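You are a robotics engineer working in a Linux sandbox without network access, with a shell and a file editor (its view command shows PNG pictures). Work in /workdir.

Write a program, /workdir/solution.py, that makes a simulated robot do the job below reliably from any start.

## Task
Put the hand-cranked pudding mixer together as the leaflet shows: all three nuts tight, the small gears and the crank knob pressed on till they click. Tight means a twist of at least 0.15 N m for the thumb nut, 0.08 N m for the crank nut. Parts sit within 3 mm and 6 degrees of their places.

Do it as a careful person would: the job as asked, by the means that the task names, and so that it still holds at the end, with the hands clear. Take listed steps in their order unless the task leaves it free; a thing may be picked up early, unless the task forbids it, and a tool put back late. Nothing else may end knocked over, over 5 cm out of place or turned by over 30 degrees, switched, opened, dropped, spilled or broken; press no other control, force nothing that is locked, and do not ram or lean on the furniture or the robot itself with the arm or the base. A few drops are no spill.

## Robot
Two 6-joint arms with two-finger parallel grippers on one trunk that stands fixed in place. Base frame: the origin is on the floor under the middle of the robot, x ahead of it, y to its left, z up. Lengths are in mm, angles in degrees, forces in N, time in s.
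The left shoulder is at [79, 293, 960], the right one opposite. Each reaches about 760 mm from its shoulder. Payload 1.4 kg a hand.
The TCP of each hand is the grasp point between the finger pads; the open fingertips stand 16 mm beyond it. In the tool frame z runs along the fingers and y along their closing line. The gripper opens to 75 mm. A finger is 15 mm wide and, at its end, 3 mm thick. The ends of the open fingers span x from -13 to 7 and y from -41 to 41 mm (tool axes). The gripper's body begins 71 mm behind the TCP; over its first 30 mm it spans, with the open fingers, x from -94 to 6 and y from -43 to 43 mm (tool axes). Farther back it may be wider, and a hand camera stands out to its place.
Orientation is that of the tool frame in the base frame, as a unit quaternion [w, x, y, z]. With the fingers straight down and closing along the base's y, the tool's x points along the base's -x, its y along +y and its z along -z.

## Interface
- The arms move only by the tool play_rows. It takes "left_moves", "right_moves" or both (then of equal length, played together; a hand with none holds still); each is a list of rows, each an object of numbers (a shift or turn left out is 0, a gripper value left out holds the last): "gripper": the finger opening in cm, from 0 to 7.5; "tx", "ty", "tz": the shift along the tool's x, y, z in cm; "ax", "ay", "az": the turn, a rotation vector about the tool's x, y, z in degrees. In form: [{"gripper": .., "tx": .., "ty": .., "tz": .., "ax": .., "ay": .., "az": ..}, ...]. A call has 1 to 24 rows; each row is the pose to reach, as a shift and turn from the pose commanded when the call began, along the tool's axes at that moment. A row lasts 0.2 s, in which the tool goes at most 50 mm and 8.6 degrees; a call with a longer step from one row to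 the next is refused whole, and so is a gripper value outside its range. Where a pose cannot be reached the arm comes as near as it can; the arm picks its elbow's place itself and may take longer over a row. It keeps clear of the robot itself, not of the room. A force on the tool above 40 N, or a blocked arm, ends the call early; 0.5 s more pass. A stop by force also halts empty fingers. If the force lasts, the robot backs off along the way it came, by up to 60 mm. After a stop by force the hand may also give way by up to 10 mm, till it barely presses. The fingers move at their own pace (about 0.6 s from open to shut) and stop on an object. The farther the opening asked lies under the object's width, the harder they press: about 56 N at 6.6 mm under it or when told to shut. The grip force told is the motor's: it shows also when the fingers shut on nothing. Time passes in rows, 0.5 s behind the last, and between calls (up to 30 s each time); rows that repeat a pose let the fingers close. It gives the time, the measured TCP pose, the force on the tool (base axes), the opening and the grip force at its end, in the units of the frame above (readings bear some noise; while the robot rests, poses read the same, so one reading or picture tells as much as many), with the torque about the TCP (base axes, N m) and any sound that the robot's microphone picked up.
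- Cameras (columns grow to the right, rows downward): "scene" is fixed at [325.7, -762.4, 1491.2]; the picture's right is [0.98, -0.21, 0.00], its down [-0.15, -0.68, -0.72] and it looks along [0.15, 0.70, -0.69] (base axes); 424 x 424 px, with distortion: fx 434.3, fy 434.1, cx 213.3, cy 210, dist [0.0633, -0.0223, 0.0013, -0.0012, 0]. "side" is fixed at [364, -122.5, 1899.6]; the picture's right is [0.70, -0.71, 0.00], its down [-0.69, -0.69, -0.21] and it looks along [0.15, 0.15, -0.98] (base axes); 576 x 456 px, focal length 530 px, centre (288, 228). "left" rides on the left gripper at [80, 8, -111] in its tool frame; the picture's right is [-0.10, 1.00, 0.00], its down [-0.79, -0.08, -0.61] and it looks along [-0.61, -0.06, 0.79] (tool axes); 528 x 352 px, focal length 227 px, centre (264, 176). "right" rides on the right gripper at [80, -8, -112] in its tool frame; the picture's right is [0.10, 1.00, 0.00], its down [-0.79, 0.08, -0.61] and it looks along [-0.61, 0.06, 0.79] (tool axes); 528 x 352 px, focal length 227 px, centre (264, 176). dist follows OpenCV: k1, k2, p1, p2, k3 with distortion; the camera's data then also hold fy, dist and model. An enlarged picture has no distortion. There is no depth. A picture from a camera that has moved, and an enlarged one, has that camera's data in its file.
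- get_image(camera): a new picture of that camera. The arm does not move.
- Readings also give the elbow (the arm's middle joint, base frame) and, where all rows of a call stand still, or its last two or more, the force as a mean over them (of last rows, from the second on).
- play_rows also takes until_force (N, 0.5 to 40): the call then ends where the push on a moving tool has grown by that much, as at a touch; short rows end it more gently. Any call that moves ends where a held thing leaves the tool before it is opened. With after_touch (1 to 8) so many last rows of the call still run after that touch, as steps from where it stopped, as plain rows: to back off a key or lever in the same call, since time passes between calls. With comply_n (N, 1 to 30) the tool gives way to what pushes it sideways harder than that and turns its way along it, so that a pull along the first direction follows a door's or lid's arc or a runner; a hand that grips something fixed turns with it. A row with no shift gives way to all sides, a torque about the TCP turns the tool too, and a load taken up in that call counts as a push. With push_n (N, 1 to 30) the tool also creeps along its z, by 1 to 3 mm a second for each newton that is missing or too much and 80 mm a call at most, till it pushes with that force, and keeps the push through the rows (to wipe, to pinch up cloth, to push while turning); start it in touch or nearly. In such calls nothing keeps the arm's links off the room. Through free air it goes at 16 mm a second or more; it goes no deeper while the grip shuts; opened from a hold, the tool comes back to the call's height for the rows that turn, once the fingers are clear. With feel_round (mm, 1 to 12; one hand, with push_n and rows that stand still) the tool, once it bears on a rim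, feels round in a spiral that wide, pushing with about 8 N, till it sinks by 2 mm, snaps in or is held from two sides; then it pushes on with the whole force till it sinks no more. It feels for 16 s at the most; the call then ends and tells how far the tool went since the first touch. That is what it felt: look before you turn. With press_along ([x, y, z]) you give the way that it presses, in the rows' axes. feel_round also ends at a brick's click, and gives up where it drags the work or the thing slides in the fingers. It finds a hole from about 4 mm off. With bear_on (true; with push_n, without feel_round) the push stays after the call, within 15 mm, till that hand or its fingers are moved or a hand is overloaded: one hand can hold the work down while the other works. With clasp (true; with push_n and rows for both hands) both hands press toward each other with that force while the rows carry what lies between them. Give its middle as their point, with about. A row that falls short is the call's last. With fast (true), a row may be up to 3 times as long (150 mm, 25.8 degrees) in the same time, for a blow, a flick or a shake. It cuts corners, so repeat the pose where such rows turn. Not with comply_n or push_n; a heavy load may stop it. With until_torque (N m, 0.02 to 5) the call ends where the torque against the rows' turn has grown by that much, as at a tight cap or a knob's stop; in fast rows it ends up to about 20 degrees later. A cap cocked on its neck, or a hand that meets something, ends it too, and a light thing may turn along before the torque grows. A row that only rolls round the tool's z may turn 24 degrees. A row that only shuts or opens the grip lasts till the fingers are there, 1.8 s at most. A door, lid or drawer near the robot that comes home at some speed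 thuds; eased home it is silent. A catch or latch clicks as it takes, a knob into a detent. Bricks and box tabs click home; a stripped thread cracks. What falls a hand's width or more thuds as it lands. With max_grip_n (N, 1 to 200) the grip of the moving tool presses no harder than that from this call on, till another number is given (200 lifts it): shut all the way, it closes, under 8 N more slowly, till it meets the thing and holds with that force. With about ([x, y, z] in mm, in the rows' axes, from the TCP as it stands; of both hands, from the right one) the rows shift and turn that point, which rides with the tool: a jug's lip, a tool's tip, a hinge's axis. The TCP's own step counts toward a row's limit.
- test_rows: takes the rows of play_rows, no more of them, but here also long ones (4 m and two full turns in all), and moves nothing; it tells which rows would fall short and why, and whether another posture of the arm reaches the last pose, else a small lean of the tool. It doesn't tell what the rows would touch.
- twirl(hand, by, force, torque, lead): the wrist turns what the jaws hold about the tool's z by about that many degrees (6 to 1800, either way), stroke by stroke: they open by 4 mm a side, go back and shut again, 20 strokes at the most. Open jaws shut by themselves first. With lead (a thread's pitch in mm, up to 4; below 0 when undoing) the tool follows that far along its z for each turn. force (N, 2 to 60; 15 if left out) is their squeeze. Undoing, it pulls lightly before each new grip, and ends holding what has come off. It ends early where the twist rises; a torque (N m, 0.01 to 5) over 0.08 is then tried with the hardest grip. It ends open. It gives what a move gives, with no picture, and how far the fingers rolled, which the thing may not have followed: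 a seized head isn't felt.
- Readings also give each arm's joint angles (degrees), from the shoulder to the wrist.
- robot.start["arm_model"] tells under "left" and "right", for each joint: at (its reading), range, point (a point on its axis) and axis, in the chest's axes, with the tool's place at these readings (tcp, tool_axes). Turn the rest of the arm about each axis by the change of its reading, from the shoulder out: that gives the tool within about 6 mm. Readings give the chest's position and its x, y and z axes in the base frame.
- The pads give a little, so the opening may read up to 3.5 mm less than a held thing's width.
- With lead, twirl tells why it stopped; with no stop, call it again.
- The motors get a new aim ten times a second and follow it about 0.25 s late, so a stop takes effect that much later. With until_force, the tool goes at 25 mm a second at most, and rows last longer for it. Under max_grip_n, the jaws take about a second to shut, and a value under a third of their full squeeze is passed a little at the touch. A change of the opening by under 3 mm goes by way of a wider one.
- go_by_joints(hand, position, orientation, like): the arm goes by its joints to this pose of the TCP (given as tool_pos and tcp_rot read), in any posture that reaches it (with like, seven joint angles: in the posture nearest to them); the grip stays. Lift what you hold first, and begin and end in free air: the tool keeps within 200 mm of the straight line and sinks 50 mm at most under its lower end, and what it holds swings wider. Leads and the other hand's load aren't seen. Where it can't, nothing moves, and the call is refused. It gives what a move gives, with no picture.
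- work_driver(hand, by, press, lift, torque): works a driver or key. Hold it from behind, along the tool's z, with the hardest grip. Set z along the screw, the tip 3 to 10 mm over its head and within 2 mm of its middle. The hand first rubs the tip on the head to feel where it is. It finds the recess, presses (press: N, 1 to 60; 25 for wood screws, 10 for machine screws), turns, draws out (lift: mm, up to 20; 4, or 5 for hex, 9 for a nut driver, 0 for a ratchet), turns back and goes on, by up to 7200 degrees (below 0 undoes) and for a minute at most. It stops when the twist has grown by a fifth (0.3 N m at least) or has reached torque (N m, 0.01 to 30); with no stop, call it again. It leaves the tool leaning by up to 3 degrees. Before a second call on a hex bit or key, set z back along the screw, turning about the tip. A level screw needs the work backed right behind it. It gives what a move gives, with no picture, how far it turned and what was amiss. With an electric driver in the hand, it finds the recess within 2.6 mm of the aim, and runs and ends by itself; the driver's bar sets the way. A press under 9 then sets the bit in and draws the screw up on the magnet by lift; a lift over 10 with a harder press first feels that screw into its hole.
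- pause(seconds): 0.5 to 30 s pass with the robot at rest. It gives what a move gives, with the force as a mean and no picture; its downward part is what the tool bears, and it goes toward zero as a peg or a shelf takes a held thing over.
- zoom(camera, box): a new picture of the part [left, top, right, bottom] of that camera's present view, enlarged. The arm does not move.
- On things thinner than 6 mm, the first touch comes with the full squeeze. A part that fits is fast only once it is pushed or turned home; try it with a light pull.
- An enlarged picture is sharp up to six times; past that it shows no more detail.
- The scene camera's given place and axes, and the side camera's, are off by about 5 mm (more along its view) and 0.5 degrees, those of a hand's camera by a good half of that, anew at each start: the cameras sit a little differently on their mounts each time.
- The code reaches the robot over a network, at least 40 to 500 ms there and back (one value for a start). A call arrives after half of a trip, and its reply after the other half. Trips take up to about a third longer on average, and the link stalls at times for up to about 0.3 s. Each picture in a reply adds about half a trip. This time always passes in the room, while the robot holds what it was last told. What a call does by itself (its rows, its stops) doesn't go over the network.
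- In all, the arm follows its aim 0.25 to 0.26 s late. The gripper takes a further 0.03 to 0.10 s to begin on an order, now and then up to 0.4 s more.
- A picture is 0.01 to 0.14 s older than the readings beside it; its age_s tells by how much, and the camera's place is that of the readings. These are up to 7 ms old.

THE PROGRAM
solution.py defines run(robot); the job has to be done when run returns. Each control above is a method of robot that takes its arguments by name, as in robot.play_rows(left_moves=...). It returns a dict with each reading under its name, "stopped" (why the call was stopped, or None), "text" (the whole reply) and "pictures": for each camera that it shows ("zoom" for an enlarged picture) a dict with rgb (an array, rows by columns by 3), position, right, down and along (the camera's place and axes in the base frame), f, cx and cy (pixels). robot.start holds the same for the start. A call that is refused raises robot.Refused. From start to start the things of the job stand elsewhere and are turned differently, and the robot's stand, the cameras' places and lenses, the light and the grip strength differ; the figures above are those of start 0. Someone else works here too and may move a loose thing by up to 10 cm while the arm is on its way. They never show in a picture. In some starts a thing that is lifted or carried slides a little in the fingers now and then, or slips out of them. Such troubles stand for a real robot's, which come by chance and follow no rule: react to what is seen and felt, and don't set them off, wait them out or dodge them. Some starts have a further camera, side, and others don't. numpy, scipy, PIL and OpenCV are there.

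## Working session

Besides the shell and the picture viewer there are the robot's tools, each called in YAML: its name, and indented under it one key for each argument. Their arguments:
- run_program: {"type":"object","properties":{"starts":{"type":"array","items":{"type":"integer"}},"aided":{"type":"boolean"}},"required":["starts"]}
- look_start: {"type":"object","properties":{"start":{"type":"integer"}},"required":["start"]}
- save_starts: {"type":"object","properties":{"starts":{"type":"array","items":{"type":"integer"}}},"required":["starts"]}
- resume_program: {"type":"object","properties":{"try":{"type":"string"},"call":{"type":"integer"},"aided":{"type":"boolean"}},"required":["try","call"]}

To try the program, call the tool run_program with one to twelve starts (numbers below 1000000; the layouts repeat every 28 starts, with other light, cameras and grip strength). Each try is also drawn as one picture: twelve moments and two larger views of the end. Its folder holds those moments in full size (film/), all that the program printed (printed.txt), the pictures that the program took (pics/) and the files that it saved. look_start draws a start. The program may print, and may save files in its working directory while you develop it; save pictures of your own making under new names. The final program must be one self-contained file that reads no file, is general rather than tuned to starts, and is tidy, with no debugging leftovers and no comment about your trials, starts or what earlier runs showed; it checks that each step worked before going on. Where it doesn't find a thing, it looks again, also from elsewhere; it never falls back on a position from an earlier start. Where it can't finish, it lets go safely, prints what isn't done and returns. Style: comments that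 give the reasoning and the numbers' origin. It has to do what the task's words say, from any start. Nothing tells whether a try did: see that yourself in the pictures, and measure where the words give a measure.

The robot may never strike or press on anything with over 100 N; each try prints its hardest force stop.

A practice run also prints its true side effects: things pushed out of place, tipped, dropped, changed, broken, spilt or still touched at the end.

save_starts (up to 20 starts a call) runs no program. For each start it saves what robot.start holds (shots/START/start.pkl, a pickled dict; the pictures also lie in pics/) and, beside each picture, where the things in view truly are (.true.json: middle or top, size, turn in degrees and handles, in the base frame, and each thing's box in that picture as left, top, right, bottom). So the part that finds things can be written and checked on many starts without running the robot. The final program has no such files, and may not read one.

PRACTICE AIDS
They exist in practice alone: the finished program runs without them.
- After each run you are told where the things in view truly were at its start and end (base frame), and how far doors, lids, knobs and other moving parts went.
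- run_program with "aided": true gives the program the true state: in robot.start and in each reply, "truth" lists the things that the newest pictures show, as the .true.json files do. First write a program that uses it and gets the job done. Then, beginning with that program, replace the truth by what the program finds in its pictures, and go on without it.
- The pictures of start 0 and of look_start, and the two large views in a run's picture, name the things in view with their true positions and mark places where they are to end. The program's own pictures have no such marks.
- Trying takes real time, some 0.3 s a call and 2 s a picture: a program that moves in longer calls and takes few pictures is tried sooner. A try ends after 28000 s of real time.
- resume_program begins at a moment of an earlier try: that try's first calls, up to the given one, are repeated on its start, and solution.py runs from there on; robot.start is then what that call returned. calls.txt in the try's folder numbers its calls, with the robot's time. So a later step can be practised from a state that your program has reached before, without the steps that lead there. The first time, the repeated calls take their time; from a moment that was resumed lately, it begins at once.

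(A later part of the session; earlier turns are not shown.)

```bash
cd /workdir && cat src/30_view.py src/68_detect.py src/60_room.py
```

```text
# ======================================================================================
# Pictures, and fitting shapes to their edges
# ======================================================================================

def sample(image, pixels):
    grid = np.asarray(pixels, np.float32).reshape(len(pixels), -1, 2)
    values = cv2.remap(image, grid, None, cv2.INTER_LINEAR, borderMode=cv2.BORDER_REPLICATE)
    return values.reshape(np.shape(pixels)[:-1] + image.shape[2:])


def brightness(colours):
    return (colours[..., 0] + colours[..., 1] + colours[..., 2]) / 3


class View:
    """A picture with the pose T of its camera (x right, y down, z along the view)."""

    def __init__(self, picture, T=None, cover=()):
        self.rgb = np.asarray(picture["rgb"])
        self.size = np.array(self.rgb.shape[1::-1])
        self.f = float(picture["f"])
        self.centre = np.array([picture["cx"], picture["cy"]]) - 0.5     # pixel middles
        if picture.get("dist") is not None:
            lens = np.array([[self.f, 0, self.centre[0]], [0, self.f, self.centre[1]], [0, 0, 1]])
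            self.rgb = cv2.undistort(self.rgb, lens, np.array(picture["dist"], float))
        self.told = camera_pose(picture)
        self.T = self.told if T is None else T
        self.cover = list(cover)        # (shape, pose in the camera's frame): the own hand
        self.free = None                # if given: 1 for the pixels that no known thing explains

    @property
    def eye(self):
        return self.T[:3, 3]

    def moved(self, T):
        """The same picture, taken as from another pose, with nothing known to hide it."""
        view = copy.copy(self)
        view.T, view.cover = T, []
        return view

    def without(self, things):
        """The same view, with the hand and the (shape, pose) things blotted out of its grain."""
        view = copy.copy(self)
        view.free = np.ones(self.rgb.shape[:2], np.uint8)
        for shape, T in [(shape, self.T @ T) for shape, T in self.cover] + list(things):
            for corners in shape.hulls:
                corners = apply(T, corners)
                # A tray's floor has no edges of its own, and parts stand on it.
                if self.local(corners)[:, 2].min() > 20 and corners[:, 2].max() > TABLE + 6:
                    outline = cv2.convexHull(self.pixels(corners).round().astype(np.int32))
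                    cv2.fillConvexPoly(view.free, outline, 0)
                    cv2.polylines(view.free, [outline], True, 0, 9)     # allows for 3 mm of error
        return view

    def frame(self, points, margin):
        """A box to enlarge that holds the points; six times is the most that gains detail."""
        pixels = self.pixels(points)
        low, high = pixels.min(0), pixels.max(0)
        share = ((high - low + 2 * margin * self.scale(np.mean(points, 0))) / self.size).max()
        size = np.round(self.size * np.clip(share, 1 / 6, 1))
        corner = np.clip(np.round((low + high - size) / 2), 0, self.size - size)
        return np.r_[corner, corner + size].astype(int).tolist()

    def local(self, points):
        return (points - self.eye) @ self.T[:3, :3]

    def pixels(self, points):
        local = self.local(np.asarray(points, float))
        return self.f * local[..., :2] / np.maximum(local[..., 2:], 1.0) + self.centre

    def rays(self, pixels):
        flat = (np.asarray(pixels, float) - self.centre) / self.f
        return np.concatenate([flat, np.ones_like(flat[..., :1])], -1) @ self.T[:3, :3].T

    def on_plane(self, pixels, z):
        rays = self.rays(pixels)
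        return self.eye + rays * (z - self.eye[2]) / np.minimum(rays[..., 2:], -1e-3)

    def scale(self, point):
        """Pixels to the mm at that point."""
        return self.f / max(self.local(np.asarray(point, float))[2], 40.0)

    def frames(self, points):
        """Which points are in the picture, by 3 pixels or more."""
        u, v = self.pixels(points).T
        return (u > 3) & (u < self.size[0] - 4) & (v > 3) & (v < self.size[1] - 4) & (self.local(points)[:, 2] > 20)

    def shows(self, points, things=()):
        """Which points are in the picture and not behind the hand or the (shape, pose) things."""
        shown = self.frames(points)
        blockers = [(shape, self.T @ T, 1.2) for shape, T in self.cover]
        for shape, T, grow in blockers + [(shape, T, 0.0) for shape, T in things]:
            back = inv(T)
            shown[shown] = ~shape.hides(apply(back, self.eye), apply(back, points[shown]), grow)
        return shown

    # Only the latest results are kept: for all the views of a search they would fill half a gigabyte.
    @functools.lru_cache(8)
    def blurred(self, sigma):
        return cv2.GaussianBlur(self.rgb.astype(np.float32), (0, 0), sigma)

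    @functools.lru_cache(8)
    def grain(self, sigma=0):
        """Edge strength times (cos, sin) of twice the edge's angle, spread by `sigma` pixels.

        Clutter averages out to nothing in such a map, while an outline adds up."""
        if sigma:
            return cv2.GaussianBlur(self.grain(), (0, 0), sigma) * math.hypot(1, sigma / 1.4)
        image = self.blurred(0.8)
        gx, gy = (cv2.Sobel(image, cv2.CV_32F, *d, scale=0.25) for d in ((1, 0), (0, 1)))
        level = (brightness(image) + 25) ** 2 / 3
        parts = np.dstack([brightness(gx * gx - gy * gy) / level, 2 * brightness(gx * gy) / level])
        return parts * ((1 if self.free is None else self.free) / (lengths(parts) + 0.15 ** 2))[..., None]

    def agreement(self, edges, poses, blur, most=160):
        """For each pose: how well the picture's grain follows the edges (own frame), within `blur` mm.
        With several columns of weights, there is a score for each."""
        if len(edges[0]) < 8 or not len(poses):
            return np.zeros(len(poses))
        if len(edges[0]) > most:
            edges = [part[np.linspace(0, len(part) - 1, most).astype(int)] for part in edges]
        points, tangents, weights = (np.asarray(part, np.float32) for part in edges)
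        local = (inv(self.T)[:3] @ poses).astype(np.float32).transpose(1, 0, 2)
        sigma = min(max(blur * self.f / max(float(local[2, :, 3].mean()), 40), 1), 24)
        image = self.grain(round(1.4 ** round(math.log(sigma, 1.4))))       # a few widths serve for all
        scores = []
        for first in range(0, len(poses), 200):     # in batches that fit the processor's cache
            turns, shifts = local[:, first:first + 200, :3], local[:, first:first + 200, 3:]
            (x, y, z), (dx, dy, dz) = turns @ points.T + shifts, turns @ tangents.T
            z = np.maximum(z, 20)
            x, y = x / z, y / z
            dx, dy = dx - x * dz, dy - y * dz
            grain = cv2.remap(image, self.f * x + float(self.centre[0]), self.f * y + float(self.centre[1]), cv2.INTER_LINEAR)
            xx, yy = dx * dx, dy * dy
            match = (grain[..., 0] * (yy - xx) - grain[..., 1] * 2 * dx * dy) / (xx + yy + 1e-9)
            scores.append(np.minimum(match, 1) @ weights)
        return np.concatenate(scores) / (weights.sum(0) + 1e-9)

    def outline(self, shape, T, things=()):
        """The shape's visible edge samples (own frame): points, tangents, weights."""
        points, tangents, weights = shape.edges(apply(inv(T), self.eye))
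        shown = self.shows(apply(T, points), [(shape, T), *things])
        return points[shown], tangents[shown], weights[shown]

    def across(self, points, tangents):
        """Pixels of edge points, and unit vectors across the edge there."""
        pixels = self.pixels(points)
        along = unit(self.pixels(points + 0.1 * tangents) - pixels)
        return pixels, np.stack([-along[..., 1], along[..., 0]], -1)

    def steps_near(self, pixels, normals, reach, keep=4):
        """The strongest colour steps within `reach` pixels across each edge sample.

        Returns their offsets in pixels and their strengths (0 to 1). Strength is contrast
        relative to the brightness there, so that shade and sunlight count alike."""
        stride = max(1, round(reach / 14))
        offsets = np.arange(-math.ceil(reach / stride) - 2, math.ceil(reach / stride) + 3) * stride
        line = pixels[:, None] + offsets[:, None] * normals[:, None]
        along = np.stack([normals[:, 1], -normals[:, 0]], 1)[:, None] * 1.5 * stride
        image = self.blurred(0.7 * stride)
        before, middle, after = (sample(image, line + k * along) for k in (-1, 0, 1))
        profile = (before + middle + after) / 3
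        slope = lengths(profile[:, 2:] - profile[:, :-2])
        askew = lengths(after - before)[:, 1:-1] / 1.5
        contrast = np.maximum(slope - askew, 0) / (brightness(profile[:, 1:-1]) + 25)
        left, peak, right = slope[:, :-2], slope[:, 1:-1], slope[:, 2:]
        strength = contrast[:, 1:-1] ** 2 / (contrast[:, 1:-1] ** 2 + 0.12 ** 2)
        strength *= (peak >= left) & (peak > right)
        place = offsets[2:-2] + stride * (right - left) / (2 * np.maximum(2 * peak - left - right, 1e-3))
        best = np.argsort(-strength, 1)[:, :keep]
        return np.take_along_axis(place, best, 1), np.take_along_axis(strength, best, 1)


def camera_pose(picture):
    axes = np.c_[picture["right"], picture["down"], picture["along"]]
    return pose(picture["position"], Rotation.from_matrix(axes).as_matrix())


class Fit:
    """A fitted pose T, the share `score` of its visible edges that the pictures bear out,
    their length `seen` in mm, and the information matrix `info` (mm, degrees) of T."""

    def __init__(self, T, score=0.0, seen=0.0, info=None):
        self.T, self.score, self.seen = T, score, seen
        self.info = np.zeros((6, 6)) if info is None else info


def edge_terms(view, shape, T, things, reach):
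    """For the visible samples: how each moves across its edge per step of T (pixels), the
    picture's steps near it, their strengths, the sample's weight, and pixels to the mm."""
    points, tangents, weights = view.outline(shape, T, things)
    if len(points) < 4:
        return None
    points = apply(T, points)
    pixels, normals = view.across(points, tangents @ T[:3, :3].T)
    local = view.local(points)
    scale = view.f / local[:, 2]
    sway = np.c_[normals, -(normals * local[:, :2]).sum(1) / local[:, 2]] * scale[:, None]
    sway = sway @ view.T[:3, :3].T
    rows = np.c_[sway, np.radians(np.cross(points - T[:3, 3], sway))]
    offsets, strengths = view.steps_near(pixels, normals, max(3.0, reach * np.median(scale)))
    return rows, offsets, strengths, weights, scale


def fit(views, shape, T, spread, things=(), reach=2.0, anchor=None):
    """Draw the shape from pose T onto the edges in the views.

    `spread` holds six standard deviations (or their covariance) round `anchor` (T if left
    out); `reach` is how far in mm the edges may lie from where T puts them."""
    spread = np.asarray(spread, float)
    prior = np.linalg.inv(spread) if spread.ndim == 2 else np.diag(spread ** -2.0)
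    anchor = T if anchor is None else anchor
    reaches = [reach]
    while reaches[-1] > 0.7:
        reaches.append(reaches[-1] / 2.2)
    for reach in reaches + reaches[-1:]:
        terms = [t for t in (edge_terms(v, shape, T, things, reach) for v in views) if t]
        if not terms:
            return Fit(T)
        rows, offsets, strengths, weights, scale = map(np.concatenate, zip(*terms))
        step, pull = np.zeros(6), gap(anchor, T)
        for width in (0.6, 0.5, 0.4, 0.3, 0.3, 0.3):
            # Each sample is shared among its steps by their nearness; 0.15 stands for "none".
            sigma = np.maximum(width * reach * scale, 0.7)
            miss = offsets - (rows @ step)[:, None]
            like = strengths * np.exp(-0.5 * (miss / sigma[:, None]) ** 2)
            share = like / (like.sum(1, keepdims=True) + 0.15) * (weights / sigma ** 2)[:, None]
            info = rows.T @ (rows * share.sum(1)[:, None])
            step = np.linalg.solve(info + prior, rows.T @ (share * offsets).sum(1) + prior @ pull)
        T = nudged(T, step)
    miss = (offsets - (rows @ step)[:, None]) / np.maximum(0.3 * scale, 0.9)[:, None]
    borne = (strengths * np.exp(-0.5 * miss ** 2)).max(1)
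    return Fit(T, float(borne @ weights / weights.sum()), weights.sum() * shape.pitch, info)


def poses_at(xs, ys, zs, yaws):
    """Upright poses on a grid."""
    x, y, z, yaw = (part.ravel() for part in np.meshgrid(xs, ys, zs, np.radians(yaws)))
    poses = np.tile(np.eye(4), (len(x), 1, 1))
    poses[:, :3, 3] = np.c_[x, y, z]
    poses[:, 0, 0], poses[:, 1, 0] = np.cos(yaw), np.sin(yaw)
    poses[:, 1, 1], poses[:, 0, 1] = np.cos(yaw), -np.sin(yaw)
    return poses


def peaks(poses, scores, count, apart):
    """The best poses that lie at least `apart` mm from each other, with their scores."""
    found, scores = [], scores.copy()
    while len(found) < count and len(scores) and scores.max() > 0:
        best = scores.argmax()
        found.append((poses[best], scores[best]))
        scores[lengths(poses[:, :3, 3] - poses[best, :3, 3]) < apart] = 0
    return found


# ======================================================================================
# Where in some views a kind of thing may stand
# ======================================================================================

@functools.lru_cache(None)
def usual_outline(kind, azimuth, slant):
    """The edges, about the kind's middle, that show from a camera's usual distance in that direction.

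    Their weights are dealt into columns by the way they run in the picture: a mere line then
    agrees with one column only."""
    R = rot([0, 0, azimuth]) @ rot([0, slant, 0])
    eye = kind.middle + 330 * R @ UP
    points, tangents, weights = kind.shape.edges(eye)
    shown = np.flatnonzero(~kind.shape.hides(eye, points))
    ways = np.round(np.arctan2(tangents @ R[:, 1], tangents @ R[:, 0]) / (math.pi / 4)) % 4
    columns = [shown[ways[shown] == way] for way in range(4)]
    columns = [some for some in columns if weights[some].sum() > 0.09 * weights[shown].sum()]
    rows = [some[np.linspace(0, len(some) - 1, 64 // len(columns)).astype(int)] for some in columns]
    dealt = np.kron(np.eye(len(rows)), np.ones((len(rows[0]), 1)))
    rows = np.concatenate(rows)
    return [part.astype(np.float32) for part in (points[rows] - kind.middle, tangents[rows], dealt * weights[rows, None])]


def standing_out(view, middles, kind):
    """How much (0 to 1) a squat part there would differ in colour from all round it, the same way."""
    scales = view.f / view.local(middles)[:, 2]
    pixels, rays = view.pixels(middles)[:, None], scales[:, None, None] * ring(1, 12)
    inner, outer = (sample(view.blurred(2.5), pixels + radius * rays) + 12
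                    for radius in (0.55 * kind.extent, math.hypot(kind.extent, kind.height / 2) + 5))
    steps = np.log(inner / outer)
    steps -= 0.6 * brightness(steps)[..., None]     # shadows alter the brightness, and hardly the hue
    alike = np.sort(np.einsum("ijk,ik->ij", steps, unit(np.einsum("ijk->ik", steps))), 1)[:, 2].clip(0)
    return alike / (alike + 0.25)


class Chart:
    """How well a kind's outline agrees with some views, at upright poses all over an area (x0, x1, y0, y1)."""

    def __init__(self, kind, area, floors):
        self.kind, self.step = kind, 10.0 if kind is TRAY else float(np.clip(kind.extent / 8, 2.5, 6.5))
        turns = math.ceil(math.radians(kind.period) * kind.extent / self.step / 1.5) if kind.period > 60 else 1
        self.yaws = np.arange(turns) * kind.period / turns
        grid = np.meshgrid(np.arange(*area[:2], self.step), np.arange(*area[2:], self.step), [0.0], indexing="ij")
        self.places = np.stack(grid, -1).reshape(-1, 3)
        self.places[:, 2] = floors.under(self.places)
        self.total = np.zeros((turns, *grid[0].shape[:2]), np.float32)
        self.count = np.zeros(len(self.places))

    def add(self, view):
        """Take in a view in which the known things are blotted out."""
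        kind, middles = self.kind, self.places + self.kind.height / 2 * UP
        sights = unit(view.eye - middles)
        near = np.flatnonzero((sights[:, 2] > 0.47) & (sights @ view.T[:3, 2] < -0.5))
        free = np.zeros(len(near))
        for aside in at_height(ring(0.6 * kind.extent, 5), 0):
            u, v = view.pixels(middles[near] + aside).T
            inside = (u >= 0) & (u < view.size[0]) & (v >= 0) & (v < view.size[1])
            free[inside] += view.free[v[inside].astype(int), u[inside].astype(int)] / 5
        shown = near[free > (0.5 if kind.extent < 60 else 0.3)]
        # Places that are seen from nearly the same direction share one outline.
        azimuths = np.round(np.degrees(np.arctan2(sights[shown, 1], sights[shown, 0])) / 20).astype(int) % 18
        groups = azimuths + 18 * np.round(np.degrees(np.arccos(sights[shown, 2])) / 12).astype(int)
        scores = np.zeros((len(self.yaws), len(middles)), np.float32)
        for group in np.unique(groups).tolist():
            members = shown[groups == group]
            poses = np.tile(np.eye(4), (len(members), 1, 1))
            poses[:, :3, 3] = self.places[members]
            for k, yaw in enumerate(self.yaws):
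                poses[:, :3, :3] = rot([0, 0, yaw])
                edges = usual_outline(kind, round(group - yaw / 20) % 18 * 20, group // 18 * 12)
                scores[k, members] = np.exp(np.log(np.maximum(view.agreement(edges, poses, 0.6 * self.step), 0.02)).mean(1))
        if kind.period <= 60 and len(shown):
            scores[0, shown] += 0.5 * standing_out(view, middles[shown], kind)
        # The views disagree by some millimetres, so each may have its best place a little aside.
        square = np.ones((2 * round(3.5 / self.step) + 1,) * 2, np.uint8)
        for total, layer in zip(self.total, scores.reshape(self.total.shape)):
            total += cv2.dilate(layer, square)
        self.count += cv2.dilate(scores[0].reshape(self.total.shape[1:]), square).ravel() > 0

    def guesses(self, count):
        """Things at the best poses. A tray is nearly square, and the ends of a part on its side are much
        alike, so these are also tried the other way round."""
        total = self.total.reshape(len(self.yaws), -1)
        poses = np.tile(np.eye(4), (len(self.places), 1, 1))
        poses[:, :3, 3] = self.places
        poses[:, :3, :3] = np.array([rot([0, 0, yaw]) for yaw in self.yaws])[total.argmax(0)]
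        best = peaks(poses, total.max(0) / (self.count + 0.7), count, max(12.0, 0.15 * self.kind.extent))
        spins = (0, 90) if self.kind is TRAY else (0, 180) if 0 < self.kind.lean < 135 else (0,)
        return [Thing(self.kind, T @ pose(-self.kind.middle)) for T in spun([T for T, _ in best], spins)]


def propped(thing, relief):
    """The same thing where it would come to rest on what is under it: on the plane that is lowest at its middle."""
    middle, points = apply(thing.T, thing.kind.middle), apply(thing.T, thing.kind.points)
    rows = np.c_[(points - middle)[:, :2], np.ones(len(points))]
    *slope, rise = linprog([0, 0, 1], -rows, points[:, 2] - relief.under(points), bounds=[(-0.4, 0.4)] * 2 + [(None, None)]).x
    step = np.r_[rise * UP, np.degrees(np.arctan([slope[1], -slope[0], 0]))]
    return Thing(thing.kind, nudged(thing.T @ pose(thing.kind.middle), step) @ pose(-thing.kind.middle))


def weakest_side(views, thing):
    """How well the views bear out that one of a large thing's four sides which they bear out least.
    Straight edges are all about, and two or three of them may well happen to fit."""
    sums, half = np.zeros((2, 4)), np.abs(thing.kind.rim - thing.kind.middle).max(0)[:2]
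    for view in views:
        points, tangents, weights = view.outline(thing.shape, thing.T)
        x, y = ((points - thing.kind.middle)[:, :2] / half).T
        dealt = np.c_[x > 0.7, x < -0.7, y > 0.7, y < -0.7] * weights[:, None]
        if len(points) >= 8:
            sums += dealt.sum(0) * np.r_[view.agreement((points, tangents, dealt), thing.T[None], 2.5, 2000), np.ones((1, 4))]
    return float(((sums[0] + 0.5) / (sums[1] + 5)).min())


def table_bounds(views, things):
    """The box (low corner, high corner) that is known to be table. The robot stands square to it.

    Its edges at the front and the sides are the first strong lines beyond all that stands on it."""
    middles = np.array([apply(thing.T, thing.kind.middle) for thing in things])
    bounds = np.array([middles.min(0), middles.max(0)])[:, :2]
    known, steps = [(thing.shape, thing.T) for thing in things], np.arange(4, 400, 2.0)
    for side, axis in ((0, 0), (0, 1), (1, 1)):
        out, along = np.eye(3)[axis] * (2 * side - 1), np.eye(3)[1 - axis]
        points = np.linspace(*bounds[:, 1 - axis], 120)[:, None] * along + bounds[side, axis] * abs(out) + TABLE * UP
        poses = np.array([pose(step * out) for step in steps])
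        scores = sum(view.without(known).agreement((points, np.tile(along, (120, 1)), np.ones(120)), poses, 2) for view in views)
        debug("EDGE", side, axis, round(scores.max(), 2), bounds[side, axis] + out[axis] * steps[np.argmax(scores > 0.8 * scores.max())], np.sort(scores[np.abs(steps - steps[scores.argmax()]) > 15])[-1].round(2))
        if scores.max() > 0.5:
            bounds[side, axis] += out[axis] * steps[np.argmax(scores > 0.8 * scores.max())]
    return bounds


def overlap(a, b):
    """Whether two things can't both be there. Anything may stand on a tray."""
    if (a.kind is TRAY) != (b.kind is TRAY) or norm((a.T - b.T)[:2, 3]) > 400:
        return False
    outlines = [apply(thing.T, thing.kind.rim)[:, :2].astype(np.float32) for thing in (a, b)]
    outlines = [cv2.convexHull(outline) for outline in outlines]
    return cv2.intersectConvexConvex(*outlines)[0] > 0.25 * min(map(cv2.contourArea, outlines))


# ======================================================================================
# Keeping clear: a height map of the table, and ways and viewpoints over it
# ======================================================================================

MARGIN = 14     # a moving hand keeps this far from things: it sags and cuts corners by up to 10 mm


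class Relief:
    """Heights of the things on the table, over a `level` that holds wherever nothing is known."""

    CELL, CORNER, CELLS = 2.0, np.array([0, -1000]), np.array([500, 1000])

    def __init__(self, things=(), level=TABLE):
        self.heights = {0: np.full(self.CELLS, level, np.float32)}
        solids = [apply(thing.T, corners) for thing in things for corners in thing.shape.hulls]
        for corners in sorted(solids, key=lambda corners: corners[:, 2].max()):
            outline = cv2.convexHull(self.cells(corners)[:, ::-1].astype(np.int32))
            cv2.fillConvexPoly(self.heights[0], outline, max(level, float(corners[:, 2].max())))

    def cells(self, points):
        return np.clip(np.round((points[..., :2] - self.CORNER) / self.CELL), 0, self.CELLS - 1).astype(int)

    def under(self, points, beside=0):
        """The greatest height within `beside` mm of each point."""
        if beside not in self.heights:
            width = 2 * round(beside / self.CELL) + 1
            disc = cv2.getStructuringElement(cv2.MORPH_ELLIPSE, (width, width))
            self.heights[beside] = cv2.dilate(self.heights[0], disc)
        cells = self.cells(points)
        return self.heights[beside][cells[..., 0], cells[..., 1]]

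    def room(self, points, beside):
        """The least height of the points over what lies within `beside` mm of them."""
        return float((points[..., 2] - self.under(points, beside)).min())


def in_own_way(arm, points):
    """Whether a hand there comes too near the robot's stand, its trunk or the arm's own foot.

    The numbers bound the poses that test_rows turns down."""
    x, y, z = points.T
    foot = np.hypot(x - arm.linkage.base[0], y - arm.linkage.base[1]) < 95
    return bool((((z < 875) & (x < 205)) | foot | ((y * arm.side < 150) & (x < 130))).any())


def body_of(arm, opening=None):
    """Points on the hand and what it holds, in the tool's frame."""
    points = hand_points(round(arm.opening if opening is None else opening), arm.side)
    return np.r_[points, apply(arm.hold, arm.held.kind.points)] if arm.held else points


def swing(a, b):
    """Joint readings from a to b, all joints moving evenly."""
    return list(np.linspace(a, b, math.ceil(np.abs(b - a).max() / 1.2) + 2))


def climb(arm, T, body, relief):
    """Joint readings along a way up from pose T, and the heights there. Straight up is always
    clear; where the arm's reach ends, the hand draws in or leans as far as there is room."""
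    inward = unit((arm.linkage.base - T[:3, 3]) * [1, 1, 0])
    steps = [np.r_[rise * UP + way * shift * inward, way * lean * np.cross(UP, inward)]
             for rise, shift, lean in ((5, 2, 0), (5, 0, 1), (3, 4, 0), (3, 0, 2), (1, 5, 0), (1, 0, 2)) for way in (1, -1)]
    path, heights = [arm.joints_for(T, spare=-90)], [T[2, 3]]
    while heights[-1] < TABLE + 400 and len(path) < 120:
        options = []
        for cost, step in enumerate([np.r_[6 * UP, 0, 0, 0]] + steps):
            if options and min(options)[0] <= cost:
                break
            q, points = arm.joints_for(nudged(T, step), spare=0.0), apply(nudged(T, step), body)
            if q is not None and (not cost or relief.room(points, 6) > 4 and not in_own_way(arm, points)):
                options.append((cost + 3 * max(6 - arm.linkage.spare(q), 0), cost, q, step))
        if not options:
            break
        _, _, q, step = min(options)
        T = nudged(T, step)
        path.append(q)
        heights.append(T[2, 3])
    return path, heights


def way_to(arm, T, relief, least, opening=None):
    """Three legs of joint readings that lead to pose T: up, across and down. The hand crosses as low
    as the margin allows, but above the height `least`."""
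    arm.reading_for(T)
    body = body_of(arm, max(arm.opening, opening or 0))
    ends = [climb(arm, end, body, relief) for end in (arm.T, T)]

    def is_clear(path):
        # On a short way the arm has no time to stray.
        margin = MARGIN if np.abs(path[0] - path[-1]).max() > 3 else 4
        for k, q in enumerate(path[::3] + path[-1:]):
            points = apply(arm.model(q), body)
            if relief.room(points, margin) < margin or points[:, 2].min() < least or k and in_own_way(arm, points):
                return False
        return True

    # Where the even swing is not clear, a stop halfway helps: with the elbow opened, or anywhere.
    detours = [np.zeros(6), np.array([0, 12, -25, 8, 0, 0]), *np.random.default_rng(0).normal(0, 16, (60, 6))]
    low, high = sorted([arm.T[2, 3], T[2, 3]])
    for detour in detours:
        for height in [0, *np.arange(low + 25, high, 30)] + [high + more for more in (0, 20, 45, 80, 120, 180, 250)]:
            up, down = (path[:np.searchsorted(heights, height) + 1] for path, heights in ends)
            halfway = (up[-1] + down[-1]) / 2 + detour
            across = swing(up[-1], halfway) + swing(halfway, down[-1])
            if arm.linkage.spare(halfway) > 0 and is_clear([up[-1], down[-1]]) and is_clear(across):
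                return up, across, down[::-1]
    raise Trouble(f"the {arm.name} arm has no clear way to {T[:3, 3].round()}")


def viewpoints(arm, point, distances, relief, furthest):
    """Clear poses, as (pose, joints, turn, tilt), whose camera sees the point past the fingertips.

    No part of the hand goes beyond x = `furthest`, behind which the leaflet stands."""
    out = point - arm.linkage.base
    body, found = body_of(arm), []
    for distance in distances:
        # The fingers hide the lower half of the picture; this ray is the middle of the upper half.
        seen = arm.mount[:3, 3] + distance * np.array([-0.34, 0, 0.94])
        for turn in (0, -25, 25, -50, 50, -75, 75, -100, 100):
            for tilt in (0, -15, 15, 30, 45):
                R = facing(math.degrees(math.atan2(out[1], out[0])) + turn, tilt)
                T = pose(point - R @ seen, R)
                q = arm.joints_for(T, spare=6.0)
                # Nearer than 220 mm to the trunk, or far across it, the other arm would be in the way.
                if q is not None and T[0, 3] > 220 and -75 < q[0] * arm.side < 80:
                    points = apply(T, body)
                    if relief.room(points, MARGIN) > MARGIN and points[:, 0].max() < furthest and not in_own_way(arm, points):
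                        found.append((T, q, turn, tilt))
    return found
```

```bash
cd /workdir && cat src/70_sight.py
```

```text
# ======================================================================================
# Finding the things
# ======================================================================================

class Lookout:
    """Knows where the things are, by looking at them."""

    def __init__(self, robot):
        self.robot = robot
        self.arms = [Arm(robot, "left"), Arm(robot, "right")]
        self.things, self.bowl = [], None
        self.mounted = []       # the parts that are on the bowl, and go where it goes
        self.middle = None      # where the bowl first stood
        self.table = None       # the corners of the stretch that is known to be table
        self.furthest = 700.0   # the leaflet stands behind this x
        self.last_seen = None   # where the part that went missing was
        self.lost = set()       # the kinds of which that has happened
        self.must_search = True
        self.busy = None        # the arm that is not parked

    def relief(self, but=(), level=TABLE):
        return Relief([thing for thing in self.things if thing not in but], level)

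    def unknown_level(self):
        """What has not been found may stand anywhere, and on a tray: this is how high it reaches."""
        return TABLE + max([kind.height + 8 for kind in self.missing() if kind.handles], default=0)

    def loose(self):
        return [thing for thing in self.things if thing.kind.handles and thing not in self.mounted]

    def go(self, arm, T, opening=None):
        for other in self.arms:
            if other is not arm:
                self.park(other)
        self.busy = arm
        # Loose things may have been moved unseen, so on a long way an empty hand clears them all.
        tallest = max([thing.kind.height + 10 for thing in self.loose()], default=0)
        far = norm((T - arm.T)[:2, 3]) > 50
        least = max(TABLE + tallest * (far and not arm.held), self.unknown_level() + 12)
        arm.follow(way_to(arm, T, self.relief([arm.held]), least, opening), opening)

    def park(self, arm):
        """Out to the side and high up, clear of the other arm and of the cameras' view."""
        T = pose(arm.linkage.base + [150, 190 * arm.side, 30], facing(50 * arm.side))
        if norm(arm.T[:3, 3] - T[:3, 3]) > 60:
            arm.follow(way_to(arm, T, self.relief([arm.held]), self.unknown_level() + 12))

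    def bowl_guesses(self, views):
        """Likely places of the bowl: green patches with its round outline."""
        poses = poses_at(np.arange(250, 850, 6), np.arange(-600, 600, 6), [TABLE], [0])
        scores = np.zeros(len(poses))
        for view in views:
            points, tangents, weights = view.outline(self.bowl.shape, upright([550, 0, TABLE]))
            wall = np.abs(np.hypot(points[:, 0], points[:, 1]) - 84) < 12
            red, green, blue = view.blurred(1.5).transpose(2, 0, 1) + 10
            mint = ((green > 1.08 * red) & (green > blue)).astype(np.float32)
            mint = cv2.GaussianBlur(mint, (0, 0), 40 * view.scale([550, 0, TABLE]))
            share = sample(mint, view.pixels(poses[:, :3, 3] + 55 * UP))
            outline = view.agreement((points[wall], tangents[wall], weights[wall]), poses, 4, 80)
            scores = np.maximum(scores, (outline + 0.5 * share) * view.shows(poses[:, :3, 3] + 55 * UP))
        return [T for T, _ in peaks(poses, scores, 3, 80)]

    def sight_bowl(self, view, yaw_known):
        """Fit the bowl in a view whose direction may be 9 degrees off."""
        shape, fits = self.bowl.shape, []
        yaws = [0] if yaw_known else range(0, 180, 10)
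        swings = np.array([view.T @ pose(R=rot([x, y, 0])) @ inv(view.T)
                           for x in np.arange(-9, 9.1, 0.6) for y in np.arange(-9, 9.1, 0.6)])
        for yaw in yaws:
            T = self.bowl.T @ upright([0, 0, 0], yaw)
            scores = view.agreement(view.outline(shape, T), swings @ T, 2.5)
            fits += [(score, T) for T, score in peaks(swings @ T, scores, 2, 4)]
        fits = [fit([view], shape, T, [20, 20, 20, 4, 4, 6], reach=reach)
                for _, T in sorted(fits, key=lambda pair: -pair[0])[:4] for reach in (4, 9)]
        best = max(fits, key=lambda found: found.score)
        # The rim's two edges are 3.7 mm apart, and a fit can take one for the other.
        tries = [fit([view], shape, shifted(best.T, 3 * way * axis), [20, 20, 20, 4, 4, 6], reach=2)
                 for axis in view.T[:3, :3].T for way in (-1, 1)]
        return max(tries + [best], key=lambda found: found.score)

    def learn_arms(self):
        """Find the bowl, and learn the arms' errors by seeing it from postures that differ a lot."""
        for arm in self.arms:
            self.park(arm)
        fixed = [View(self.robot.get_image(camera=name)["pictures"][name])
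                 for name in ("scene", "side") if name in self.robot.start["pictures"]]
        self.bowl = Thing(BOWL, upright([550, 0, TABLE]))
        guesses, sightings = self.bowl_guesses(fixed), []
        self.bowl.T = guesses.pop(0)
        for arm in sorted(self.arms, key=lambda arm: norm(arm.linkage.base - self.bowl.T[:3, 3])):
            used, pictures, seen = [], [], 0
            while seen < 6:
                if len(used) > 14:
                    raise Trouble(f"the {arm.name} hand's camera does not find the bowl")
                middle = self.bowl.T[:3, 3] + 50 * UP
                options = viewpoints(arm, middle, (300, 380), self.relief(level=self.unknown_level()), middle[0] + 100)
                if used:
                    T, q, _, _ = max(options, key=lambda o: min(norm((o[1] - q) * [2, 1, 1, 1, 1, 0.5]) for q in used))
                else:
                    T, q, _, _ = min(options, key=lambda o: abs(o[2]) + abs(o[3] - 15))
                used.append(q)
                self.go(arm, T, 75)
                view = arm.picture()
                pictures.append(view)
                found = self.sight_bowl(view, bool(sightings))
                if found.score > 0.45:
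                    close = arm.close_up(apply(found.T, self.bowl.shape.corners), 6)
                    arm.compare_mount()
                    found = fit([close], self.bowl.shape, close.T @ inv(view.T) @ found.T, [10, 10, 10, 3, 3, 3])
                    view = close
                debug("cal", arm.name, q.round(), round(found.score, 2), found.T[:3, 3].round(1))
                if found.score < 0.55:
                    if not sightings and guesses:
                        self.bowl.T, used = guesses.pop(0), []
                    continue
                if not sightings:
                    self.bowl.T = upright([*found.T[:2, 3], TABLE], yaw_of(found.T))
                turn = np.kron(np.eye(2), view.T[:3, :3])
                # Neighbouring edge samples err alike, so a fit is less sure than its sum says.
                covariance = 9 * np.linalg.inv(turn.T @ found.info @ turn + 0.01 * np.eye(6))
                q = arm.linkage.joints(view.told @ inv(arm.told_mount), nearest=True)
                sightings.append((arm, q, inv(view.T) @ found.T, covariance))
                seen += 1
                if seen in (1, 6):
                    score = arm.find_mount(pictures)
                    debug("mount", round(score, 2), gap(arm.mount, arm.told_mount).round(2))
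                self.bowl.T, misfits = calibrate(self.arms, sightings, self.bowl.T)
            debug(arm.errors.round(2), np.round(misfits, 1), self.bowl.T[:3, 3].round(1))
        self.things.append(self.bowl)
        self.middle = self.bowl.T[:3, 3]
        self.furthest = self.middle[0] + 100

    # ---- the table ----

    def missing(self):
        return [kind for kind in (BOWL, TRAY, TUBE) + PARTS
                if sum(thing.kind.part is kind for thing in self.things) < kind.count]

    def lose(self, thing):
        """The thing is not where it was thought to be."""
        self.things = [other for other in self.things if other is not thing]
        self.mounted = [other for other in self.mounted if other is not thing]
        self.last_seen, self.must_search = apply(thing.T, thing.kind.middle), True
        self.lost.add(thing.kind.part)

    def look_from_above(self, point, turn=0.0, distances=(300, 360, 430), arm=None):
        """Bring a hand's camera over a point, turned about so from the arm. Returns the arm, if it can."""
        arm = arm or reach_of(self.arms, point)[0]
        options = viewpoints(arm, point, distances, self.relief([arm.held], self.unknown_level()), self.furthest)
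        if not options:
            return None
        self.go(arm, min(options, key=lambda option: abs(option[2] - turn) + 3 * abs(option[3])
                         + norm((option[0] @ arm.mount)[:3, 3] - point))[0])
        return arm

    def confirm(self, views, guesses):
        """Fit the guessed things in each of the views that show them. Returns their scores: halfway
        between the mean and the best of the views, since something not yet known may hide them in some."""
        fits = [[] for _ in guesses]
        for view in views:
            for thing, found in zip(guesses, fits):
                kind = thing.kind
                outline = apply(thing.T, kind.rim + kind.height / 2 * UP)
                middle = outline.mean(0)
                if unit(view.eye - middle)[2] > 0.45 and view.frames(outline).any() and \
                        view.shows(outline, self.blockers(view, middle)).mean() > (0.6 if kind.extent < 60 else 0.35):
                    found.append((self.search(view, thing, max(7.0, kind.extent / 10), 45 if kind.period <= 90 else 12), view))
        scores = []
        for thing, found in zip(guesses, fits):
            best = max([best for best, _ in found] + [Fit(thing.T)], key=lambda best: best.score)
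            scores.append((best.score + sum(best.score for best, _ in found) / (len(found) + 0.2)) / 2)
            large = thing.kind.extent > 60 and scores[-1] > 0.35
            if large:       # one view may show no more of it than a straight edge
                best = fit([view for _, view in found], thing.shape, best.T, [8, 8, 1, 0.3, 0.3, 3], reach=4)
            thing.T = best.T if lean_of(thing.T) > 2.5 else upright([*best.T[:2, 3], thing.T[2, 3]], yaw_of(best.T))
            if large:
                scores[-1] = (scores[-1] + min(weakest_side(views, thing), 0.7)) / 2
        return scores

    def guesses(self, kinds, views, area, count):
        """The likeliest things of those kinds in an area, so many of each."""
        floors = Relief([thing for thing in self.things if thing.kind is TRAY])
        charts = [Chart(kind, area, floors) for kind in kinds]
        for view in views if charts else ():
            view = view.without([(thing.shape, thing.T) for thing in self.things])
            for chart in charts:
                chart.add(view)
        return [thing for chart in charts for thing in chart.guesses(count)]

    def ranked(self, views, guesses):
        return sorted(zip(self.confirm(views, guesses), guesses), key=lambda pair: -pair[0])

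    def recognise(self, views, area, sure):
        """Add the things not yet found that the views show. The large ones go first: they give the
        height at which the small ones stand, and their edges are then no longer taken for others."""
        for kinds, count in (((TRAY,), 14), ((LID, COVER, BRIDGE), 14), (PARTS + (TUBE,), 20)):
            kinds = [kind for kind in self.missing() if kind in kinds and kind not in self.lost]
            for score, thing in self.ranked(views, self.guesses(kinds, views, area, count)):
                if score > 0.35 and not any(overlap(thing, other) for other in self.things):
                    debug("  seen", thing.kind.name, round(score, 2), thing.T[:3, 3].round(), round(yaw_of(thing.T)), "" if thing.kind in self.missing() else "SPARE")
                if score > sure and thing.kind in self.missing() and not any(overlap(thing, other) for other in self.things):
                    self.things.append(thing)

    def lying_anyhow(self, part, views, area, count):
        """Ranked guesses at a lost part, which may have fallen over or lean on something."""
        guesses, relief = self.guesses(stances(part), views, area, count), self.relief()
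        leaning = [propped(thing, relief) for thing in guesses if thing.kind is part]
        guesses = [thing for thing in guesses if not any(overlap(thing, other) for other in self.things)]
        ranked = self.ranked(views, guesses + [thing for thing in leaning if lean_of(thing.T) > 2.5])
        for score, thing in ranked[:5]:
            debug("  lying", part.name, thing.kind.lean, round(score, 2), apply(thing.T, thing.kind.middle).round(), round(yaw_of(thing.T)), round(lean_of(thing.T)))
        return ranked

    def examine(self, part, point):
        """Close looks from two sides tell whether a lost part is near that point, and how it lies."""
        views = []
        for turn in (-50, 50):
            arm = self.look_from_above(point, turn, (220, 280, 360))
            views += [arm.close_up([point], max(part.extent, part.height / 2) + 35)] if arm else []
        for score, thing in self.lying_anyhow(part, views, (point[:2, None] + [-35, 35]).ravel(), 3)[:1]:
            if score > 0.5:
                self.things.append(thing)
                debug("EXAMINED", part.name, thing.kind.lean, round(score, 2), truth_of(self, thing))
                return True
        return False

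    def recover(self, part, views, area):
        """Examine the three likeliest places of a lost part."""
        points = []
        for score, thing in self.lying_anyhow(part, views, area, 8):
            point = apply(thing.T, thing.kind.middle)
            if score > 0.3 and len(points) < 3 and all(norm(point - other) > 30 for other in points):
                points.append(point)
        any(self.examine(part, point) for point in points)

    def find_missing(self):
        """Look round where a part was last seen, then all over the table, then again from other sides."""
        # The table is 1.2 m wide, with the bowl near its middle; no hand reaches beyond x = 800.
        table = [np.array([x, self.middle[1] + y, TABLE]) for k, y in enumerate((400, 190, -20, -230, -440))
                 for x in (370, 480, 590, 700)[::1 if k % 2 else -1]]
        area = [230, 800, self.middle[1] - 660, self.middle[1] + 640]
        rounds = [([point + [0, aside, 0] for point in table], turn, area, sure)
                  for aside, turn, sure in ((0, 0, 0.5), (90, 50, 0.47), (-70, -50, 0.42))]
        if self.last_seen is not None:
            x, y, _ = self.last_seen
            near = [np.array([x + 75 * k, y, TABLE]) for k in (-1, 0, 1)]
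            rounds[:0] = [(near, turn, [x - 170, x + 170, y - 170, y + 170], 0.55) for turn in (0, 50)]
        views = []
        for points, turn, area, sure in rounds:
            if not any(kind.handles for kind in self.missing()):
                break
            for point in points:
                arm = self.look_from_above(point, turn)
                views += [arm.overview()] if arm else []
            self.recognise(views, area, sure)
            for part in self.missing():
                if part in self.lost:
                    self.recover(part, views, area)
            if self.table is None:
                self.table = table_bounds(views, self.things)
        self.last_seen, self.must_search = None, False

    # ---- close looks ----

    def blockers(self, view, point, but=()):
        """The (shape, pose) of the things that may stand between the camera and a point."""
        found, sight = [], (point - view.eye)[:2]
        for thing in self.things:
            if thing not in but and not any(thing is arm.held for arm in self.arms):
                offset = (thing.T[:3, 3] - view.eye)[:2]
                nearest = sight * np.clip(offset @ sight / (sight @ sight), 0, 1)
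                if norm(offset - nearest) < np.abs(thing.shape.corners[:, :2]).max() + 70:
                    found.append((thing.shape, thing.T))
        return found

    def search(self, view, thing, radius, swing=12.0, but=()):
        """The best fit of a standing thing within `radius` mm and `swing` degrees of its pose."""
        x, y, z = thing.T[:3, 3]
        blockers = self.blockers(view, thing.T[:3, 3], [thing, *but])
        extent = np.abs(thing.shape.corners[:, :2]).max()
        swing, step = min(swing, thing.kind.period / 2), max(1.0, radius / 12)
        steps = np.arange(-radius, radius + 0.1, step)
        yaws = np.linspace(-swing, swing, 2 * math.ceil(math.radians(swing) * extent / step / 1.5) + 1)
        T = settled(thing.T)
        poses = poses_at(x + steps, y + steps, [z], yaws) @ pose(R=T[:3, :3])
        scores = view.agreement(view.outline(thing.shape, T, blockers), poses, 0.7 * step)
        spread = [4, 4, *((3, 2, 2) if lean_of(T) > 2.5 else (1.2, 0.4, 0.4)), 6 if thing.kind.period else 0.01]
        fits = [fit([view], thing.shape, T, spread, blockers, reach=1.5 * step) for T, _ in peaks(poses, scores, 2, 3)]
        return max(fits + [Fit(thing.T)], key=lambda found: found.score)

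    def look_at(self, arm, thing, radius=7.0):
        """A close look at a standing thing from where the hand is."""
        view = arm.close_up(apply(thing.T, thing.shape.corners), radius + 2)
        found = self.search(view, thing, radius)
        debug("look", thing.kind.name, round(found.score, 2), gap(found.T, thing.T))
        if found.score > 0.45:
            thing.T = found.T if lean_of(thing.T) > 2.5 else levelled(found.T)
        return found.score > 0.45

    def mixer(self):
        """The bowl with what is firm on it, as one thing."""
        mixer = Thing(BOWL, self.bowl.T)
        mixer.shape = Group([(thing.shape, inv(self.bowl.T) @ thing.T) for thing in self.firm()])
        return mixer

    def firm(self):
        """The beaters wobble, the small gears turn, and so does a nut until it is tight."""
        return [self.bowl] + [thing for thing in self.mounted
                              if thing.tight or thing.kind not in (BEATER, SMALL_GEAR, THUMB_NUT, CRANK_NUT)]

    def shift_mixer(self, T):
        for thing in self.mounted:
            thing.T = T @ inv(self.bowl.T) @ thing.T
        self.bowl.T = T

    def sight_mixer(self, views, searches=(0, 12)):
        """Fit the mixer where it is thought to be (0), or else at its best place within so many mm."""
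        mixer, members = self.mixer(), self.firm()
        blockers = self.blockers(views[0], mixer.T[:3, 3], members)
        for radius in searches:
            # Its foot grips the table alike all round, so it turns by about a degree for each mm that it slides.
            T = self.search(views[0], mixer, radius, min(radius + 3, 90), members).T if radius else mixer.T
            # The bare bowl shows its turn by the ears alone; while they are hidden, the last value stands.
            ears = apply(T, [[x, y, 89] for x in (-124, 124) for y in (-17, 17)])
            shows_turn = views[0].shows(ears, blockers).any() or any(thing.kind is BRIDGE for thing in members)
            level = upright([*T[:2, 3], TABLE], yaw_of(T if shows_turn else mixer.T))
            # It stands level on the table, give or take the arm's own 2 mm and 0.6 degrees. Those are
            # taken five times finer, since neighbouring edge samples err alike and so count too much.
            found = fit(views, mixer.shape, T, [4, 4, 0.4, 0.12, 0.12, 2 if shows_turn else 0.01], blockers, 4, level)
            debug("mixer", radius, round(found.score, 2), gap(found.T, self.bowl.T), found.T[2, 3].round(1), shows_turn)
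            if found.score > 0.4 and abs(found.T[2, 3] - TABLE) < 8 and lean_of(found.T) < 3:
                self.shift_mixer(found.T)
                return True
        return False

    def find_mixer(self):
        """Look at the mixer from above, and search for it if it has moved. Returns the arm that looks."""
        for turn, distance in ((0, 340), (50, 380), (-50, 380), (0, 260)):
            arm = self.look_from_above(self.bowl.T[:3, 3] + 80 * UP, turn, (distance, distance - 50),
                                       self.busy if self.busy.held else None)
            if arm:
                view = arm.close_up(apply(self.bowl.T, self.bowl.shape.corners), 15)
                if self.sight_mixer([view], [12]) or self.sight_mixer([arm.picture()], [120]):
                    return arm
        raise Trouble("the bowl is not to be found")

    def sight_held(self, arm, view):
        """Measure how the part lies in the fingers. It can only slide and turn in the plane between them."""
        tool, shape = view.T @ inv(arm.mount), arm.held.shape
        blockers = [(other, inv(tool) @ T) for other, T in self.blockers(view, tool[:3, 3])]
        blockers.append((finger_shape(arm.opening + 1.6, edges=False), np.eye(4)))
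        view, spread = view.moved(arm.mount), [1, 1, 1, 2, 2, 2]
        best = fit([view], shape, arm.hold, spread, blockers)
        pads, poses = pose([0, 0, 10]), []
        for turn in np.arange(-32, 33, 4):
            turned = pads @ pose(R=rot([0, turn, 0])) @ inv(pads) @ arm.hold
            poses.append(poses_at(np.arange(-12, 13, 2), [0], np.arange(-10, 21, 2), [0]) @ turned)
        poses = np.concatenate(poses)
        scores = view.agreement(view.outline(shape, arm.hold, blockers), poses, 1.2)
        for T, _ in peaks(poses, scores, 3, 3):
            slid = fit([view], shape, T, [3, 1, 3, 2, 4, 4], blockers, 3)
            slid = fit([view], shape, slid.T, spread, blockers)
            # A fit can gain by hiding the edges that speak against it, so it must also show as many.
            if slid.score > max(best.score + 0.08, 0.45) and slid.score * slid.seen > best.score * best.seen:
                best = slid
        debug("held", round(best.score, 2), gap(best.T, arm.hold), arm.opening)
        if best.score > 0.4:
            arm.hold = best.T
        return best.score > 0.25
```

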